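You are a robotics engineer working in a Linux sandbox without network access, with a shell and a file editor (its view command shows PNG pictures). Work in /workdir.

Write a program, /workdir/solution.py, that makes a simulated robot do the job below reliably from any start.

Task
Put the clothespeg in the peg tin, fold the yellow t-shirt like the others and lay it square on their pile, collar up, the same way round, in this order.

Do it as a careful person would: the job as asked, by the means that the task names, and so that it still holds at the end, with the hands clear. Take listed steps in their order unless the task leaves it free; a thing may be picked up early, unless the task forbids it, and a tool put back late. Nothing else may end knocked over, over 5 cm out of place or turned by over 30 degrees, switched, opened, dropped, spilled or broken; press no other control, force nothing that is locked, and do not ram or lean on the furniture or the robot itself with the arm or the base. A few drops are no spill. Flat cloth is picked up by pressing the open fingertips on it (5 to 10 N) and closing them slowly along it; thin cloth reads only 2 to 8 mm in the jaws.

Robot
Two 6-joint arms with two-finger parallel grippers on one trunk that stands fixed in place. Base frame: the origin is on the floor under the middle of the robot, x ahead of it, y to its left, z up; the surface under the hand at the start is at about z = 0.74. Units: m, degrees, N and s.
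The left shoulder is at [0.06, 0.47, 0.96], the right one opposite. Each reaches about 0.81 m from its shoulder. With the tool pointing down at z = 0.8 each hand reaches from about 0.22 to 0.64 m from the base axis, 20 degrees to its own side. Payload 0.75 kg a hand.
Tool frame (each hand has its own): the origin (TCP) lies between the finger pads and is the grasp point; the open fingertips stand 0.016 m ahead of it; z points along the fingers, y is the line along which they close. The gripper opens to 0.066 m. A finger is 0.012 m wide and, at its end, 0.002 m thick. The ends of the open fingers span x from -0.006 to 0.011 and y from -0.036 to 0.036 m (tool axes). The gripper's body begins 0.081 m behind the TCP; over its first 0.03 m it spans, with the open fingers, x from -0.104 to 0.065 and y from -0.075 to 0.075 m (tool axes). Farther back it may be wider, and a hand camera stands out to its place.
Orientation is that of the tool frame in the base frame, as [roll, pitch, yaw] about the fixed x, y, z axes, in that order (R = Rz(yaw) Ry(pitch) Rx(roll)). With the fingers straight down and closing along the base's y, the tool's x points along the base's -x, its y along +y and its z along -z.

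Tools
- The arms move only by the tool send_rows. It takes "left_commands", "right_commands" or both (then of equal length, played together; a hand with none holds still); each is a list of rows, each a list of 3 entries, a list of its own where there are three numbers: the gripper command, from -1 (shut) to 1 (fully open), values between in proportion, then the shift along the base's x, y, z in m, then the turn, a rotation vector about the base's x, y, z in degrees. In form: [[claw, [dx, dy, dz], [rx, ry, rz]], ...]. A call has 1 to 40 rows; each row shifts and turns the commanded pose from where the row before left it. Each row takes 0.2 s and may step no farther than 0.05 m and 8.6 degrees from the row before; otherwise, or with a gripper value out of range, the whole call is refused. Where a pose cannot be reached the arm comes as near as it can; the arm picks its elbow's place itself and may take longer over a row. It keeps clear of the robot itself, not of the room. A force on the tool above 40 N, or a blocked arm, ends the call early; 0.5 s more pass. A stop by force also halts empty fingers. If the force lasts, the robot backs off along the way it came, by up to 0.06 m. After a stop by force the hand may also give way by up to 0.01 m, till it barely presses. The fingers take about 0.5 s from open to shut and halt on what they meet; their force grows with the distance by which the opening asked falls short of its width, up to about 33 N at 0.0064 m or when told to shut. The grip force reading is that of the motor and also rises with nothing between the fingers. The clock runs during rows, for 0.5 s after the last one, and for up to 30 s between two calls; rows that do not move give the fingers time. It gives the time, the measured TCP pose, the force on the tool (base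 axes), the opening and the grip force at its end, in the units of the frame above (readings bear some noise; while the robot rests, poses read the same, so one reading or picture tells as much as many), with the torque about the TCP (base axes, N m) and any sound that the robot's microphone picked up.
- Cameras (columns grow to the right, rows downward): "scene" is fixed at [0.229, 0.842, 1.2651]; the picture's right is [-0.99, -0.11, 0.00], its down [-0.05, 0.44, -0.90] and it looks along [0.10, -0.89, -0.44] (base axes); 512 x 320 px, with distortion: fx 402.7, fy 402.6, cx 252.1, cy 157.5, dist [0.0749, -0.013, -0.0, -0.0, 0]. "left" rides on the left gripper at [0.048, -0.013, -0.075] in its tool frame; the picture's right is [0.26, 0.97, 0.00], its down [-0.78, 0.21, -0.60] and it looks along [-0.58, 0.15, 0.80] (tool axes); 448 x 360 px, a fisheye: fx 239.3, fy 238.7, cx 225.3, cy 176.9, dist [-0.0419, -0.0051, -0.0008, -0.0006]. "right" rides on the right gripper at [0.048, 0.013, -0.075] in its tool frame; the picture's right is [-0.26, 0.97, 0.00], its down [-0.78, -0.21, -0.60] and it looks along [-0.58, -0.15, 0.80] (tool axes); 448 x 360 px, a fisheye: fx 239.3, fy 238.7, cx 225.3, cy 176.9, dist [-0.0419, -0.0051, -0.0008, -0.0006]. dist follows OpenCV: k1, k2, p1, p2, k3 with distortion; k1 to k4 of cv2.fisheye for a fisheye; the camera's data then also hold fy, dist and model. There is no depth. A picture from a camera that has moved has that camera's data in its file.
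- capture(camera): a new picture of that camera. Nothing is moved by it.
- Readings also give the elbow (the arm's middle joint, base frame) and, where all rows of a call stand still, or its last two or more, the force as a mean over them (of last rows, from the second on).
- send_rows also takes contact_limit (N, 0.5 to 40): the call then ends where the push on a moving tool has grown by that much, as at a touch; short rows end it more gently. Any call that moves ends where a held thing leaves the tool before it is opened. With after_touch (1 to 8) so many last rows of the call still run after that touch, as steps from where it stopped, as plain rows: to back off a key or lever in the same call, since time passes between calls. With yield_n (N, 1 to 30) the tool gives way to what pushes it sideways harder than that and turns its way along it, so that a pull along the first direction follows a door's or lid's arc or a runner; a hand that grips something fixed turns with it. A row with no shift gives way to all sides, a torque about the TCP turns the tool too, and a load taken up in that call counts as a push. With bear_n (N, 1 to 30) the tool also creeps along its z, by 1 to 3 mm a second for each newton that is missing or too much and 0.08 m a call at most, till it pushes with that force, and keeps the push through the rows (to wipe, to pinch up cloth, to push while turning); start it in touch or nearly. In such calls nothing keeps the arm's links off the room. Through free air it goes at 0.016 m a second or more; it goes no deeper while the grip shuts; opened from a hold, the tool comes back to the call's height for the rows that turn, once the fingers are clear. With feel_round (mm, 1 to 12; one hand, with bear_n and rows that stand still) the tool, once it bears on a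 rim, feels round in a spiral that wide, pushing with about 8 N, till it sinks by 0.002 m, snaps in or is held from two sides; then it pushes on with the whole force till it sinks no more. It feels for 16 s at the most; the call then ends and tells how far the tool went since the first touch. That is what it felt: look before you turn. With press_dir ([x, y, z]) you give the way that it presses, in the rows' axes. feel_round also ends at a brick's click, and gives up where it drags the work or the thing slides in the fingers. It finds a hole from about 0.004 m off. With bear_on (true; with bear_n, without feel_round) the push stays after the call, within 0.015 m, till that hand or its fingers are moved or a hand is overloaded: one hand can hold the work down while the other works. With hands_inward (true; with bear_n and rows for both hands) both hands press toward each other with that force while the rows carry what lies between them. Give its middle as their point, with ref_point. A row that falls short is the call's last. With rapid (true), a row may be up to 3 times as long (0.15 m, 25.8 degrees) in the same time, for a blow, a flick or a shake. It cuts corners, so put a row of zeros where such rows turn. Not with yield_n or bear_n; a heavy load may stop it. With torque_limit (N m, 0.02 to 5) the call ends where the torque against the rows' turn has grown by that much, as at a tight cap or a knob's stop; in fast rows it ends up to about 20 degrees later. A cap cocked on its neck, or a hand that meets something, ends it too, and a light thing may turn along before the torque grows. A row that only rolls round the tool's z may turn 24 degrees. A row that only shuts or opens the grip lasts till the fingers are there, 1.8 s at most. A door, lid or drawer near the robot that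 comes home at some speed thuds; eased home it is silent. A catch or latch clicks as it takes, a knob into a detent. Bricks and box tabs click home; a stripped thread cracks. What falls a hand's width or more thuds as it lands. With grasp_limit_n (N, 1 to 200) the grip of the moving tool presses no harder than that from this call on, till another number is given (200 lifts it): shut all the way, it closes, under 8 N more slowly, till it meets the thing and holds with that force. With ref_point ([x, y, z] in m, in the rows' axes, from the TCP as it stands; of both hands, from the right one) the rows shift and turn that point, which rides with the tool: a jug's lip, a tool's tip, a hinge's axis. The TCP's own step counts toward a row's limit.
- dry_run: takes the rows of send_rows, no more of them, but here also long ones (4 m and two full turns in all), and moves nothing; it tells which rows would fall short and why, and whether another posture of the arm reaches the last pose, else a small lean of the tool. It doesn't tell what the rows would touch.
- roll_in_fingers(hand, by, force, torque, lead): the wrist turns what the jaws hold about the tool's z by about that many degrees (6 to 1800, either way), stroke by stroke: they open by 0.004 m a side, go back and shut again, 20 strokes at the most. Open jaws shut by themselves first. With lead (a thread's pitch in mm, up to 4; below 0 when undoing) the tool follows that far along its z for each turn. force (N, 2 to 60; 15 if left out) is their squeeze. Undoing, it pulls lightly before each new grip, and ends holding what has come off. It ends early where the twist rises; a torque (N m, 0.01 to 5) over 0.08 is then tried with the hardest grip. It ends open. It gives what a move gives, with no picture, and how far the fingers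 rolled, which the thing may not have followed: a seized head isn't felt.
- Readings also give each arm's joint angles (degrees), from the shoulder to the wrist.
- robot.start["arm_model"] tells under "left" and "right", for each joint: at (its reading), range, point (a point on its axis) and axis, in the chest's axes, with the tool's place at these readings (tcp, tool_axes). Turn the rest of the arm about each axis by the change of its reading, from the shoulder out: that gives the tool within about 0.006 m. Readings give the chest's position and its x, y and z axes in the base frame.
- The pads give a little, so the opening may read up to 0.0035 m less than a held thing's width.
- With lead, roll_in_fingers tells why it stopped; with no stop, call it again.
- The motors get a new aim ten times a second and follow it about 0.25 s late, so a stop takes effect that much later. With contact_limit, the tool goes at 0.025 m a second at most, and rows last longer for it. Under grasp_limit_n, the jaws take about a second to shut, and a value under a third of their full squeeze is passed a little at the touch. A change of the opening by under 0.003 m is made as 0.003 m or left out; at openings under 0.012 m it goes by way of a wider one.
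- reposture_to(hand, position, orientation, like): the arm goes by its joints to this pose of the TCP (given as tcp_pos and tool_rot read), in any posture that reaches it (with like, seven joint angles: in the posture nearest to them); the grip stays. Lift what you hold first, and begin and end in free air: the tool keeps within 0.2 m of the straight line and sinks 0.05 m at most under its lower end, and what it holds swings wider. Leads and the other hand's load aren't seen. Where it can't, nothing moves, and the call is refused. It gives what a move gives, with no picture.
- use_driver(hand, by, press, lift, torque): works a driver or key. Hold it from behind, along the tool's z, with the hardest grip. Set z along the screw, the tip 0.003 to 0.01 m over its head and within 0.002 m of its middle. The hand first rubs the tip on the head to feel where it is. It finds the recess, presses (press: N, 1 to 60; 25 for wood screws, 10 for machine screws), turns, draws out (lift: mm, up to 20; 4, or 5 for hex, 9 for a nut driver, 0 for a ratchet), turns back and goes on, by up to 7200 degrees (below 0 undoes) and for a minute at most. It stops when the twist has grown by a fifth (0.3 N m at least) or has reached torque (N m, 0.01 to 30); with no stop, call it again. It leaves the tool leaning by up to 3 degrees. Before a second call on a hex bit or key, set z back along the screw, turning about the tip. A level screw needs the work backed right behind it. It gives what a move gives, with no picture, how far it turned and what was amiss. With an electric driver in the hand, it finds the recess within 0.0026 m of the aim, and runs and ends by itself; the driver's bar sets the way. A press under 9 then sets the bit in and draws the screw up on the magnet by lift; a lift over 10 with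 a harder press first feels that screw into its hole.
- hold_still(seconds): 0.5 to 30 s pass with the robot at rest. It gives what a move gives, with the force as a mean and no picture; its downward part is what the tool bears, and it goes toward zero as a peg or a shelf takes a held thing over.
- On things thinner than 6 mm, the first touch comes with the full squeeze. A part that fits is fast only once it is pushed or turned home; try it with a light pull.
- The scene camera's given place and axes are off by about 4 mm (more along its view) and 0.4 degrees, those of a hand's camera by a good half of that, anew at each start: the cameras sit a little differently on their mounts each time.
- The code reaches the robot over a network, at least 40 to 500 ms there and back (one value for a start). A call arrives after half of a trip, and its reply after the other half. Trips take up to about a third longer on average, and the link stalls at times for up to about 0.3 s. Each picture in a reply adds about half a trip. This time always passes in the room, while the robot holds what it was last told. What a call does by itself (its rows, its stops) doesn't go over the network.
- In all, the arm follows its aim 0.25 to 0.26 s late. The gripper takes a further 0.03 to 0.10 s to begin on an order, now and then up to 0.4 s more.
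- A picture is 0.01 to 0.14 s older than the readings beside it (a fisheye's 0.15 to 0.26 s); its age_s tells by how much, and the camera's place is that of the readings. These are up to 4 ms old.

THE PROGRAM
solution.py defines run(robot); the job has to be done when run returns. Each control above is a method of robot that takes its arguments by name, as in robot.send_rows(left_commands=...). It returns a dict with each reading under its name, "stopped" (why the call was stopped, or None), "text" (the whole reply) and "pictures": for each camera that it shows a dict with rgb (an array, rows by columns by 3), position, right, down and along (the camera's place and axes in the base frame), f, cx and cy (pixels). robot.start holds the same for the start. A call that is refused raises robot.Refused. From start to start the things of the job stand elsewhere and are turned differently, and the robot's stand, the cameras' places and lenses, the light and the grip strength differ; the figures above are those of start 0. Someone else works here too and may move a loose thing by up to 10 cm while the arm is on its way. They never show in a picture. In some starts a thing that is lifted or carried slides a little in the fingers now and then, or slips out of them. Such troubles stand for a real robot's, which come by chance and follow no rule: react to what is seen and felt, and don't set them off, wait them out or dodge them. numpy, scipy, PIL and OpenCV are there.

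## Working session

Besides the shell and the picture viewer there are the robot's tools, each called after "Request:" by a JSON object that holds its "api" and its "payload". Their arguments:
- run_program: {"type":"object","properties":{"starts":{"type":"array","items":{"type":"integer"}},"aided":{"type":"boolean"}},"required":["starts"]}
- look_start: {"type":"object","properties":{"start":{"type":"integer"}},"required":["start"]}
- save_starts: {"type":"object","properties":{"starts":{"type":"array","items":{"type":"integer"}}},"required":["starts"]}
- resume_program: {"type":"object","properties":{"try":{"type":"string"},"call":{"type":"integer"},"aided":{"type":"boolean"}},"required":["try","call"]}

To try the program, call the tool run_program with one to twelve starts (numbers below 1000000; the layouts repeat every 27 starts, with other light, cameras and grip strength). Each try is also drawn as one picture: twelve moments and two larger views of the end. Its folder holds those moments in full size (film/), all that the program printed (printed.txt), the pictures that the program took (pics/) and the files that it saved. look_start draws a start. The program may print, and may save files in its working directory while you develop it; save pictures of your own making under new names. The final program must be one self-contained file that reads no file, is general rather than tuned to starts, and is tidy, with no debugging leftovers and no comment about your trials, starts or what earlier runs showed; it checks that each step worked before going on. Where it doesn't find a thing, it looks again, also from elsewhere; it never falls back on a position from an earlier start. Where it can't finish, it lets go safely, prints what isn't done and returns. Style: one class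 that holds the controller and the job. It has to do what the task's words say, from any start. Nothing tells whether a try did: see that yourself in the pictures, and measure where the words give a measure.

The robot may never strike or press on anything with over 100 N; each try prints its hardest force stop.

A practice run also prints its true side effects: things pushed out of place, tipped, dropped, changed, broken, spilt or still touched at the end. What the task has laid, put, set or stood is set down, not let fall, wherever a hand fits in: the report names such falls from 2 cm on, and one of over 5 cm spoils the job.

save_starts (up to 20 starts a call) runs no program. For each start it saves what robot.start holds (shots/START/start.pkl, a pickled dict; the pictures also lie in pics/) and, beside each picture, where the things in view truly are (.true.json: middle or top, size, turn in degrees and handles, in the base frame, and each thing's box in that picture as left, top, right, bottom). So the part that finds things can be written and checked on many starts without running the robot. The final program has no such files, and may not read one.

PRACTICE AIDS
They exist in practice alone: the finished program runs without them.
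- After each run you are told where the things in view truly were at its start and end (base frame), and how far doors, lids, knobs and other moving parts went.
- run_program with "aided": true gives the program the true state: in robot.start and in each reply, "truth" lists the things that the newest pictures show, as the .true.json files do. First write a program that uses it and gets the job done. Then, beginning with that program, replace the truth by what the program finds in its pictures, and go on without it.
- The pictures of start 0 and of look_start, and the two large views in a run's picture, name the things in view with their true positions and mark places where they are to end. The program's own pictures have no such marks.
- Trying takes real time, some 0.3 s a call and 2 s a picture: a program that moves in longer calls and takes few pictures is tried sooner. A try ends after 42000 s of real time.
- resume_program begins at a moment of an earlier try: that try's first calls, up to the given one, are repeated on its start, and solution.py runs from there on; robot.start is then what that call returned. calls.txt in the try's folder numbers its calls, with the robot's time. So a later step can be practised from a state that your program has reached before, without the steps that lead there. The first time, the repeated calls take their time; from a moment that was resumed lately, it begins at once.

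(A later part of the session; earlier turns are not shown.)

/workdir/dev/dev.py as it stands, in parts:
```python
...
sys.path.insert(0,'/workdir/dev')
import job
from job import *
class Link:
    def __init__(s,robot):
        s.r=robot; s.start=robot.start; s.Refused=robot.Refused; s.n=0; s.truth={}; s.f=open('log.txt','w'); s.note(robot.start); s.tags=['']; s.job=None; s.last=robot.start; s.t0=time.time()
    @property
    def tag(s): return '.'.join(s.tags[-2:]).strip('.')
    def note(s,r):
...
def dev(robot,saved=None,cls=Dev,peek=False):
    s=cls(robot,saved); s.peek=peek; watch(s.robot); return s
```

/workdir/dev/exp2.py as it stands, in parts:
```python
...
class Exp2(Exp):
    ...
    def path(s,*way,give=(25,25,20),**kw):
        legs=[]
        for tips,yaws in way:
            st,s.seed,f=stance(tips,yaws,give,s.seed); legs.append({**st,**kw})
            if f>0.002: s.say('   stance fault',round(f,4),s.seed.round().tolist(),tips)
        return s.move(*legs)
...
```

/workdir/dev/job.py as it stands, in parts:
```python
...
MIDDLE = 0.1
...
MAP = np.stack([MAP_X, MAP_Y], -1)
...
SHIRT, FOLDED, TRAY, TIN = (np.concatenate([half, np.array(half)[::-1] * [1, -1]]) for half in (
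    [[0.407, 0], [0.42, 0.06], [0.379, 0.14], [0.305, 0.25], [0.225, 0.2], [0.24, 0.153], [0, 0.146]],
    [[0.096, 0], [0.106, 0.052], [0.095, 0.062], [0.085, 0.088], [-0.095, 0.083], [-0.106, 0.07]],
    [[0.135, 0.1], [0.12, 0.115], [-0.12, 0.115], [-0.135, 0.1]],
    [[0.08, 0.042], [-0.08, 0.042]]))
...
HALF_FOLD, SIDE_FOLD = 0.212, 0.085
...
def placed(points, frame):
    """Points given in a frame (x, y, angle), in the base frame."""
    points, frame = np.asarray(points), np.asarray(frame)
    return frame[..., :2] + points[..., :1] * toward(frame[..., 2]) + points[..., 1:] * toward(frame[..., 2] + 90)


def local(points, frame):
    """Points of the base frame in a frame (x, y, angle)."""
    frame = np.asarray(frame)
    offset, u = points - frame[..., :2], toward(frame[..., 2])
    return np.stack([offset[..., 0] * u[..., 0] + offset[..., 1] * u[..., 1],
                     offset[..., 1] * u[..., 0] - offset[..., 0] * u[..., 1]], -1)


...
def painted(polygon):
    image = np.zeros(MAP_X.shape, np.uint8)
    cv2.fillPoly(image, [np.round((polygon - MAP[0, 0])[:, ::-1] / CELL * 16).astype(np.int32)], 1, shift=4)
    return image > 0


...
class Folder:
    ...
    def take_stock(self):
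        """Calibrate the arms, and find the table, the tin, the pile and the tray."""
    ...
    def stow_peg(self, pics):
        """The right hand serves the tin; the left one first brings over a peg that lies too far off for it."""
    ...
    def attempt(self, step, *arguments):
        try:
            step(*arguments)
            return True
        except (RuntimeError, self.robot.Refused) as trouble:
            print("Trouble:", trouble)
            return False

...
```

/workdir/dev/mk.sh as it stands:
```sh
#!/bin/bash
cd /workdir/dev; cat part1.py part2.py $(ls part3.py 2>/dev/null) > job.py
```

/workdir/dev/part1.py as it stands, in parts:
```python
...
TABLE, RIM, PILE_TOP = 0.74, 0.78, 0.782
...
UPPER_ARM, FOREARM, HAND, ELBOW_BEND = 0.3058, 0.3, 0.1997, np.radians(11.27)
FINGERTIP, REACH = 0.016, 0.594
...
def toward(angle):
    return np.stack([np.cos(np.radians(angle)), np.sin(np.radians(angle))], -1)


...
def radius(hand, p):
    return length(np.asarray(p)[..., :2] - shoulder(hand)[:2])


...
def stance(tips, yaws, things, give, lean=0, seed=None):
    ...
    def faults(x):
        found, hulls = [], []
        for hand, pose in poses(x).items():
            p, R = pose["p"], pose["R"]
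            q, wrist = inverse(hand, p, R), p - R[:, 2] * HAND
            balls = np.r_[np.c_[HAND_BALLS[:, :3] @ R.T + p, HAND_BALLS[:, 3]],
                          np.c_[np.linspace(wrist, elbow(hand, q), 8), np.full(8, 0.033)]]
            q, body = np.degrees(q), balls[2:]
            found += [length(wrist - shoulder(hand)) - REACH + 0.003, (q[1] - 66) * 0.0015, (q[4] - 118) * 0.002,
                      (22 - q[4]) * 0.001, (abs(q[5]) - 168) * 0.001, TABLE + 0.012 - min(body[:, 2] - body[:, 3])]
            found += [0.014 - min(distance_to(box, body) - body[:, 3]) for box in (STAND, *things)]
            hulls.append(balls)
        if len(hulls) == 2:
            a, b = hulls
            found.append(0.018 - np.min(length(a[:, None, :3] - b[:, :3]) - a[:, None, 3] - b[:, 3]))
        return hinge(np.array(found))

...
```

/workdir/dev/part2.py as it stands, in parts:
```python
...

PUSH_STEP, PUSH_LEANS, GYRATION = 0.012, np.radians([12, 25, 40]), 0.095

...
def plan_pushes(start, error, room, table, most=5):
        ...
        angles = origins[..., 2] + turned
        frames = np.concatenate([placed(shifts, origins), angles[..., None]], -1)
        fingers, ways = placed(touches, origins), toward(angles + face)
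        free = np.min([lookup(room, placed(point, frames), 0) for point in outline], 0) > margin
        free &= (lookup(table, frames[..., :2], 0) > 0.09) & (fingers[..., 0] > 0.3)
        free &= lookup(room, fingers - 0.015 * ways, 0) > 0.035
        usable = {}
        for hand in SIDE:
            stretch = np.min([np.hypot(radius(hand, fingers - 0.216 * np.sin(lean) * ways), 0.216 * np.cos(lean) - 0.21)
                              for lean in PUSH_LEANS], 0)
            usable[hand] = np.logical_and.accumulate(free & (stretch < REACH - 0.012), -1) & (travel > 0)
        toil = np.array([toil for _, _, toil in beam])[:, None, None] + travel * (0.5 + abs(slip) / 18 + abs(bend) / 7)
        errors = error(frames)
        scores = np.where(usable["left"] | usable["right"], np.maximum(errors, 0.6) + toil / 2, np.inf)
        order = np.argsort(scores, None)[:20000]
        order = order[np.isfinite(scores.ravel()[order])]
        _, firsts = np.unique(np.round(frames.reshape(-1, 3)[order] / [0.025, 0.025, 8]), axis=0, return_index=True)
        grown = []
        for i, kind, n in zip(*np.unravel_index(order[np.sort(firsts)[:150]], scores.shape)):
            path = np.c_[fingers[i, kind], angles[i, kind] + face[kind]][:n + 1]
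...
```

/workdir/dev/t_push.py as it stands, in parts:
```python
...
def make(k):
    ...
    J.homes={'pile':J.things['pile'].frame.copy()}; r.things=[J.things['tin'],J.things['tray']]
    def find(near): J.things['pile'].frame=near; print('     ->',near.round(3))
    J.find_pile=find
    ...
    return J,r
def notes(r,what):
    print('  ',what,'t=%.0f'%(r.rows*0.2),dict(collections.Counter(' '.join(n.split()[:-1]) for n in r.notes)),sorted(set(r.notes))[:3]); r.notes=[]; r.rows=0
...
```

```bash
cd /workdir/dev; cat out/p1.txt; pgrep -f t_push
```

```text
1 90 [  0.457  -0.416 -26.   ] [  0.726  -0.403 -92.   ]
     -> [ 0.398 -0.203 75.07 ]
     -> [ 0.416 -0.134 93.634]
   fetch t=18 {} []
   drape t=18 {} []
     -> [ 0.505 -0.357 93.634]
     -> [ 0.432 -0.539  7.002]
     -> [  0.45   -0.422 -23.937]
   back t=22 {} []
   cpu 4
1 -90 [  0.457  -0.416 -26.   ] [  0.726  -0.403 -92.   ]
     -> [  0.522  -0.315 -39.751]
     -> [  0.419  -0.199 -57.627]
   fetch t=14 {} []
   drape t=15 {} []
     -> [  0.504  -0.298 -23.594]
     -> [  0.456  -0.408 -23.594]
   back t=13 {} []
   cpu 2
2 90 [ 0.38  -0.284 15.   ] [  0.646  -0.209 -59.   ]
     -> [ 0.481 -0.406 82.38 ]
     -> [  0.447  -0.147 112.632]
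   fetch t=21 {'right jump': 7, 'right q4': 1} ['right jump 36', 'right jump 38', 'right jump 39']
   drape t=18 {} []
     -> [  0.459  -0.218 104.381]
     -> [ 0.471 -0.359 67.254]
     -> [ 0.379 -0.288 19.125]
   back t=22 {} []
   cpu 5
2 -90 [ 0.38  -0.284 15.   ] [  0.646  -0.209 -59.   ]
     -> [ 0.386 -0.319  5.718]
     -> [  0.42   -0.186 -52.036]
   fetch t=14 {} []
   drape t=17 {} []
     -> [ 0.35  -0.107 -8.72 ]
     -> [ 0.383 -0.283 11.906]
   back t=14 {} []
   cpu 3
5 90 [ 0.427 -0.371  7.   ] [   0.685   -0.383 -116.   ]
     -> [ 0.348 -0.227 50.316]
     -> [ 0.41  -0.142 93.631]
   fetch t=16 {'right jump': 2, 'right q4': 1} ['right jump 37', 'right jump 42', 'right q4 121']
   drape t=18 {} []
     -> [ 0.446 -0.231 93.631]
     -> [ 0.404 -0.394 21.439]
     -> [ 0.433 -0.373 12.157]
   back t=27 {'right q4': 49, 'right box0.83': 27, 'right jump': 4, 'right q5': 1} ['right box0.83 -0.000', 'right box0.83 -0.001', 'right box0.83 -0.002']
   cpu 5
5 -90 [ 0.427 -0.371  7.   ] [   0.685   -0.383 -116.   ]
     -> [  0.484  -0.194 -42.504]
     -> [  0.455  -0.172 -51.785]
   fetch t=15 {} []
   drape t=15 {} []
     -> [  0.411  -0.115 -33.222]
     -> [ 0.376 -0.264  7.   ]
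     -> [ 0.422 -0.362  7.   ]
   back t=22 {} []
   cpu 5
6 90 [ 0.428 -0.255 -3.   ] [  0.694  -0.212 -66.   ]
     -> [ 0.542 -0.425 88.444]
     -> [  0.468  -0.151 121.446]
   fetch t=22 {'right jump': 2} ['right jump 35', 'right jump 36']
   drape t=15 {} []
     -> [ 0.54  -0.449 85.694]
     -> [ 0.538 -0.354 60.942]
     -> [ 0.428 -0.254 -1.625]
   back t=25 {} []
   cpu 5
6 -90 [ 0.428 -0.255 -3.   ] [  0.694  -0.212 -66.   ]
     -> [  0.392  -0.26  -17.439]
     -> [  0.428  -0.185 -51.128]
   fetch t=13 {} []
   drape t=17 {} []
     -> [  0.505  -0.32  -33.252]
     -> [ 0.42  -0.255 -5.406]
   back t=13 {} []
   cpu 3
7 90 [ 0.414 -0.426 -1.   ] [  0.638  -0.36  -86.   ]
     -> [ 0.36  -0.288 61.567]
     -> [ 0.406 -0.154 98.695]
   fetch t=17 {} []
   drape t=18 {} []
     -> [ 0.424 -0.211 98.695]
     -> [ 0.388 -0.385 21.689]
     -> [ 0.412 -0.426  2.438]
   back t=18 {} []
   cpu 4
7 -90 [ 0.414 -0.426 -1.   ] [  0.638  -0.36  -86.   ]
     -> [ 0.416 -0.294 -1.   ]
     -> [  0.457  -0.173 -53.941]
   fetch t=12 {} []
   drape t=17 {} []
     -> [  0.405  -0.107 -32.283]
     -> [ 0.371 -0.233  1.75 ]
     -> [ 0.407 -0.421  1.75 ]
   back t=22 {} []
   cpu 4
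8 90 [ 0.512 -0.324 -1.   ] [  0.742  -0.307 -69.   ]
     -> [ 0.518 -0.395 27.877]
     -> [ 0.381 -0.285 74.287]
     -> [ 0.4   -0.143 90.788]
   fetch t=25 {} []
   drape t=18 {} []
     -> [ 0.411 -0.427 57.785]
     -> [ 0.506 -0.326  0.031]
   back t=19 {'right q4': 2, 'right jump': 2} ['right jump 40', 'right jump 41', 'right q4 134']
   cpu 5
8 -90 [ 0.512 -0.324 -1.   ] [  0.742  -0.307 -69.   ]
     -> [  0.516  -0.23  -39.503]
     -> [  0.461  -0.184 -58.067]
   fetch t=14 {} []
   drape t=15 {} []
     -> [  0.522  -0.27  -14.751]
     -> [ 0.515 -0.317 -2.375]
   back t=12 {} []
   cpu 2
```

```bash
cd /workdir/dev; python3 - <<'E'
import re
s=open('part1.py').read()
s=s.replace("""                      (22 - q[4]) * 0.001, (abs(q[5]) - 168) * 0.001, TABLE + 0.012 - min(body[:, 2] - body[:, 3])]
""","""                      (22 - q[4]) * 0.001, (abs(q[3]) - 100) * 0.0003, (abs(q[5]) - 168) * 0.001,
                      TABLE + 0.012 - min(body[:, 2] - body[:, 3])]
""")
open('part1.py','w').write(s)
s=open('part2.py').read()
s=s.replace("""            stretch = np.min([np.hypot(radius(hand, fingers - 0.216 * np.sin(lean) * ways), 0.216 * np.cos(lean) - 0.21)
                              for lean in PUSH_LEANS], 0)
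            usable[hand] = np.logical_and.accumulate(free & (stretch < REACH - 0.012), -1) & (travel > 0)
""","""            stretch = np.min([np.hypot(radius(hand, fingers - back * ways), up - 0.21) for back, up in PUSH_WRISTS], 0)
            easy = (stretch < REACH - 0.012) & (radius(hand, fingers - 0.06 * ways) > 0.29)
            usable[hand] = np.logical_and.accumulate(free & easy, -1) & (travel > 0)
""")
s=s.replace("PUSH_STEP, PUSH_LEANS, GYRATION = 0.012, np.radians([12, 25, 40]), 0.095","PUSH_STEP, GYRATION = 0.012, 0.095\nPUSH_WRISTS = (HAND + FINGERTIP) * toward([78, 65, 50])")
open('part2.py','w').write(s)
s=open('t_push.py').read()
s=s.replace("def notes(r,what):","""import job
_st=job.stance; faults=[]
def st(*a,**k):
    r=_st(*a,**k); faults.append((r.fault,r.effort)); return r
job.stance=st
def notes(r,what):
    print('   fault/effort',np.max(faults+[(0,0)],0).round(4),end=''); faults.clear()""")
s=s.replace("; print('     ->',near.round(3))","; print('.',end='')")
open('t_push.py','w').write(s)
E
./mk.sh; (OMP_NUM_THREADS=1 timeout 500 python3 t_push.py 1 2 5 6 7 8 > out/p1.txt 2>&1 &) ; OMP_NUM_THREADS=1 timeout 500 python3 t_push.py 10 12 15 20 21 > out/p2.txt 2>&1; sleep 20; cat out/p1.txt out/p2.txt | grep -v cpu
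```

```text
1 90 [  0.457  -0.416 -26.   ] [  0.726  -0.403 -92.   ]
..   fault/effort [0.     0.5006]   fetch t=18 {} []
   fault/effort [1.0000e-04 2.1712e+00]   drape t=18 {} []
...   fault/effort [1.000e-04 7.421e-01]   back t=22 {} []
1 -90 [  0.457  -0.416 -26.   ] [  0.726  -0.403 -92.   ]
..   fault/effort [0.     0.5831]   fetch t=14 {} []
   fault/effort [2.000e-04 2.201e+00]   drape t=15 {} []
..   fault/effort [1.000e-04 7.616e-01]   back t=13 {} []
2 90 [ 0.38  -0.284 15.   ] [  0.646  -0.209 -59.   ]
...   fault/effort [0. 0.]   fetch t=24 {} []
   fault/effort [1.0000e-04 2.1589e+00]   drape t=18 {} []
...   fault/effort [1.000e-04 7.938e-01]   back t=23 {} []
2 -90 [ 0.38  -0.284 15.   ] [  0.646  -0.209 -59.   ]
...   fault/effort [0.     0.4983]   fetch t=21 {} []
   fault/effort [1.000e-04 2.223e+00]   drape t=15 {} []
..   fault/effort [0.     0.0363]   back t=18 {} []
5 90 [ 0.427 -0.371  7.   ] [   0.685   -0.383 -116.   ]
..   fault/effort [0.     0.2201]   fetch t=16 {} []
   fault/effort [1.0000e-04 2.2129e+00]   drape t=18 {} []
...   fault/effort [0.     0.6823]   back t=24 {} []
5 -90 [ 0.427 -0.371  7.   ] [   0.685   -0.383 -116.   ]
..   fault/effort [0.     0.3856]   fetch t=15 {} []
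   fault/effort [1.0000e-04 2.2153e+00]   drape t=15 {} []
...   fault/effort [1.000e-04 9.198e-01]   back t=22 {} []
6 90 [ 0.428 -0.255 -3.   ] [  0.694  -0.212 -66.   ]
...   fault/effort [0. 0.]   fetch t=25 {} []
   fault/effort [1.0000e-04 2.1668e+00]   drape t=18 {} []
....   fault/effort [1.000e-04 9.674e-01]   back t=28 {} []
6 -90 [ 0.428 -0.255 -3.   ] [  0.694  -0.212 -66.   ]
..   fault/effort [0.     0.6547]   fetch t=13 {} []
   fault/effort [1.0000e-04 2.2186e+00]   drape t=15 {} []
..   fault/effort [1.000e-04 6.415e-01]   back t=11 {} []
7 90 [ 0.414 -0.426 -1.   ] [  0.638  -0.36  -86.   ]
...   fault/effort [0.     0.3351]   fetch t=19 {} []
   fault/effort [1.0000e-04 2.1609e+00]   drape t=18 {} []
...   fault/effort [1.000e-04 8.337e-01]   back t=18 {} []
7 -90 [ 0.414 -0.426 -1.   ] [  0.638  -0.36  -86.   ]
..   fault/effort [0.     0.4106]   fetch t=12 {} []
   fault/effort [1.0000e-04 2.2108e+00]   drape t=17 {} []
...   fault/effort [1.000e-04 7.395e-01]   back t=22 {} []
8 90 [ 0.512 -0.324 -1.   ] [  0.742  -0.307 -69.   ]
...   fault/effort [0.     0.1772]   fetch t=25 {} []
   fault/effort [1.0000e-04 2.1595e+00]   drape t=18 {} []
...   fault/effort [1.000e-04 7.482e-01]   back t=21 {} []
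8 -90 [ 0.512 -0.324 -1.   ] [  0.742  -0.307 -69.   ]
..   fault/effort [1.000e-04 5.978e-01]   fetch t=14 {} []
   fault/effort [1.000e-04 2.202e+00]   drape t=15 {} []
..   fault/effort [0.     0.6109]   back t=12 {} []
10 90 [ 0.478 -0.308 32.   ] [  0.733  -0.38  -68.   ]
..   fault/effort [0.     0.1812]   fetch t=15 {} []
   fault/effort [1.00e-04 2.19e+00]   drape t=18 {} []
..   fault/effort [0.     0.8131]   back t=15 {} []
10 -90 [ 0.478 -0.308 32.   ] [  0.733  -0.38  -68.   ]
..   fault/effort [1.000e-04 9.298e-01]   fetch t=20 {} []
   fault/effort [1.0000e-04 2.1715e+00]   drape t=15 {} []
...   fault/effort [1.000e-04 4.871e-01]   back t=20 {} []
12 90 [ 0.372 -0.459  3.   ] [   0.624   -0.492 -127.   ]
...   fault/effort [0.     0.4363]   fetch t=19 {} []
   fault/effort [1.0000e-04 2.1548e+00]   drape t=18 {} []
..   fault/effort [1.000e-04 8.237e-01]   back t=14 {} []
12 -90 [ 0.372 -0.459  3.   ] [   0.624   -0.492 -127.   ]
...   fault/effort [0.     0.2871]   fetch t=20 {} []
   fault/effort [1.0000e-04 2.2215e+00]   drape t=15 {} []
..   fault/effort [1.000e-04 5.712e-01]   back t=16 {} []
15 90 [ 0.434 -0.314 11.   ] [   0.686   -0.396 -102.   ]
..   fault/effort [0.     0.3355]   fetch t=15 {} []
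   fault/effort [1.0000e-04 2.1884e+00]   drape t=18 {} []
...   fault/effort [1.00e-04 8.28e-01]   back t=21 {} []
15 -90 [ 0.434 -0.314 11.   ] [   0.686   -0.396 -102.   ]
..   fault/effort [0.     0.4512]   fetch t=13 {} []
   fault/effort [1.00e-04 2.22e+00]   drape t=15 {} []
...   fault/effort [0.     0.7406]   back t=22 {} []
20 90 [ 0.439 -0.242  5.   ] [  0.7    -0.209 -56.   ]
..   fault/effort [1.000e-04 3.705e-01]   fetch t=21 {} []
   fault/effort [1.0000e-04 2.3495e+00]   drape t=15 {} []
...   fault/effort [1.000e-04 6.628e-01]   back t=26 {} []
20 -90 [ 0.439 -0.242  5.   ] [  0.7    -0.209 -56.   ]
..   fault/effort [0.     0.4515]   fetch t=12 {} []
   fault/effort [1.0000e-04 2.2346e+00]   drape t=17 {} []
...   fault/effort [1.0000e-04 1.1882e+00]   back t=20 {} []
21 90 [ 0.424 -0.405 -4.   ] [   0.675   -0.385 -129.   ]
..   fault/effort [0. 0.]   fetch t=16 {} []
   fault/effort [1.0000e-04 2.1815e+00]   drape t=18 {} []
...   fault/effort [0.     0.8349]   back t=21 {} []
21 -90 [ 0.424 -0.405 -4.   ] [   0.675   -0.385 -129.   ]
..   fault/effort [0.     0.6635]   fetch t=13 {} []
   fault/effort [1.0000e-04 2.2211e+00]   drape t=15 {} []
...   fault/effort [1.000e-04 8.035e-01]   back t=15 {} []
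```

```bash
cd /workdir; cat > solution.py <<'E'
import sys; sys.path.insert(0,'/workdir/dev')
from dev import *
def run(robot):
    s=dev(robot)
    if not s.attempt(lambda: s.stow_peg(s.take_stock())): return
    if not s.attempt(s.make_room): return
    ang=90 if s.homes['pile'][2]*1000%2<1.3 else -90
    o=np.array([0.44,MIDDLE-0.012])+(0-0.088-HALF_FOLD)*toward(ang); fr=np.r_[o,ang]
    sh=painted(placed(SHIRT,fr))&(local(MAP,fr)[...,0]>HALF_FOLD)
    s.attempt(s.fetch_pile,SimpleNamespace(frame=fr,fold=HALF_FOLD,mask=sh,top='left' if ang>0 else 'right'))
    s.attempt(s.return_pile)
    s.attempt(s.shift_tray,s.homes['tray'])
E
```

```text
(no output)
```

Request:
{"api": "run_program", "payload": {"starts": [3,5,20], "aided": true}}

```text
start 3: the program ran to its end; ended at 293 s after 167 calls; force stops 0; side effects: none; picture: runs/017_start3/film.png
truly, at the start (base frame, m): clothespeg middle [0.438, 0.059, 0.748], turned 22.0 degrees; wash tin top [0.711, -0.341, 0.744], turned -73.0 degrees; yellow t-shirt middle [0.555, 0.271, 0.777], its own corners (two of the hem, then the upper outer ends) [[0.538, 0.251, 0.745], [0.549, 0.302, 0.746], [0.524, 0.356, 0.745], [0.603, 0.222, 0.745]], the middle of its top edge [0.552, 0.297, 0.813], 18% lying open; washing tray middle [0.551, 0.279, 0.76], turned -93.0 degrees
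truly, at the end (base frame, m): clothespeg middle [0.71, -0.309, 0.774], turned -61.0 degrees; wash tin top [0.713, -0.342, 0.744], turned -74.0 degrees; yellow t-shirt middle [0.554, 0.275, 0.777], its own corners (two of the hem, then the upper outer ends) [[0.537, 0.255, 0.745], [0.548, 0.307, 0.746], [0.522, 0.362, 0.745], [0.602, 0.226, 0.745]], the middle of its top edge [0.551, 0.302, 0.812], 18% lying open; folded green t-shirt middle [0.438, -0.472, 0.771], turned -89.0 degrees; folded blue t-shirt middle [0.434, -0.511, 0.75], turned -100.0 degrees; washing tray middle [0.55, 0.284, 0.76], turned -93.0 degrees

start 5: the program ran to its end; ended at 237 s after 133 calls; force stops 0; side effects: none; picture: runs/017_start5/film.png
truly, at the start (base frame, m): clothespeg middle [0.481, 0.144, 0.748], turned 171.0 degrees; wash tin top [0.685, -0.383, 0.744], turned -116.0 degrees; yellow t-shirt middle [0.404, 0.307, 0.777], its own corners (two of the hem, then the upper outer ends) [[0.389, 0.287, 0.745], [0.395, 0.339, 0.746], [0.366, 0.39, 0.745], [0.456, 0.262, 0.745]], the middle of its top edge [0.399, 0.333, 0.813], 18% lying open; washing tray middle [0.399, 0.315, 0.76], turned -89.0 degrees; folded green t-shirt middle [0.427, -0.371, 0.771], turned -83.0 degrees
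truly, at the end (base frame, m): clothespeg middle [0.687, -0.39, 0.752], turned -119.0 degrees; wash tin top [0.685, -0.383, 0.744], turned -116.0 degrees; yellow t-shirt middle [0.404, 0.315, 0.776], its own corners (two of the hem, then the upper outer ends) [[0.389, 0.294, 0.745], [0.396, 0.347, 0.746], [0.368, 0.4, 0.745], [0.456, 0.269, 0.745]], the middle of its top edge [0.4, 0.342, 0.811], 18% lying open; folded green t-shirt middle [0.414, -0.376, 0.771], turned -82.0 degrees; folded blue t-shirt middle [0.425, -0.365, 0.75], turned -82.0 degrees; washing tray middle [0.4, 0.323, 0.76], turned -89.0 degrees

start 20: the program ran to its end; ended at 233 s after 130 calls; force stops 0; side effects: none; picture: runs/017_start20/film.png
truly, at the start (base frame, m): clothespeg middle [0.395, 0.168, 0.748], turned 6.0 degrees; wash tin top [0.7, -0.209, 0.744], turned -56.0 degrees; yellow t-shirt middle [0.483, 0.423, 0.777], its own corners (two of the hem, then the upper outer ends) [[0.463, 0.407, 0.745], [0.483, 0.455, 0.746], [0.469, 0.513, 0.745], [0.521, 0.366, 0.745]], the middle of its top edge [0.486, 0.449, 0.813], 18% lying open; washing tray middle [0.481, 0.431, 0.76], turned -104.0 degrees; folded green t-shirt middle [0.439, -0.242, 0.771], turned -85.0 degrees; folded blue t-shirt middle [0.453, -0.246, 0.75], turned -88.0 degrees
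truly, at the end (base frame, m): clothespeg middle [0.72, -0.199, 0.752], turned -57.0 degrees; wash tin top [0.695, -0.209, 0.744], turned -56.0 degrees; yellow t-shirt middle [0.478, 0.427, 0.776], its own corners (two of the hem, then the upper outer ends) [[0.458, 0.41, 0.745], [0.477, 0.459, 0.746], [0.464, 0.518, 0.745], [0.516, 0.369, 0.745]], the middle of its top edge [0.48, 0.454, 0.811], 18% lying open; washing tray middle [0.475, 0.436, 0.76], turned -104.0 degrees; folded green t-shirt middle [0.446, -0.247, 0.771], turned -81.0 degrees; folded blue t-shirt middle [0.451, -0.214, 0.75], turned -85.0 degrees
```

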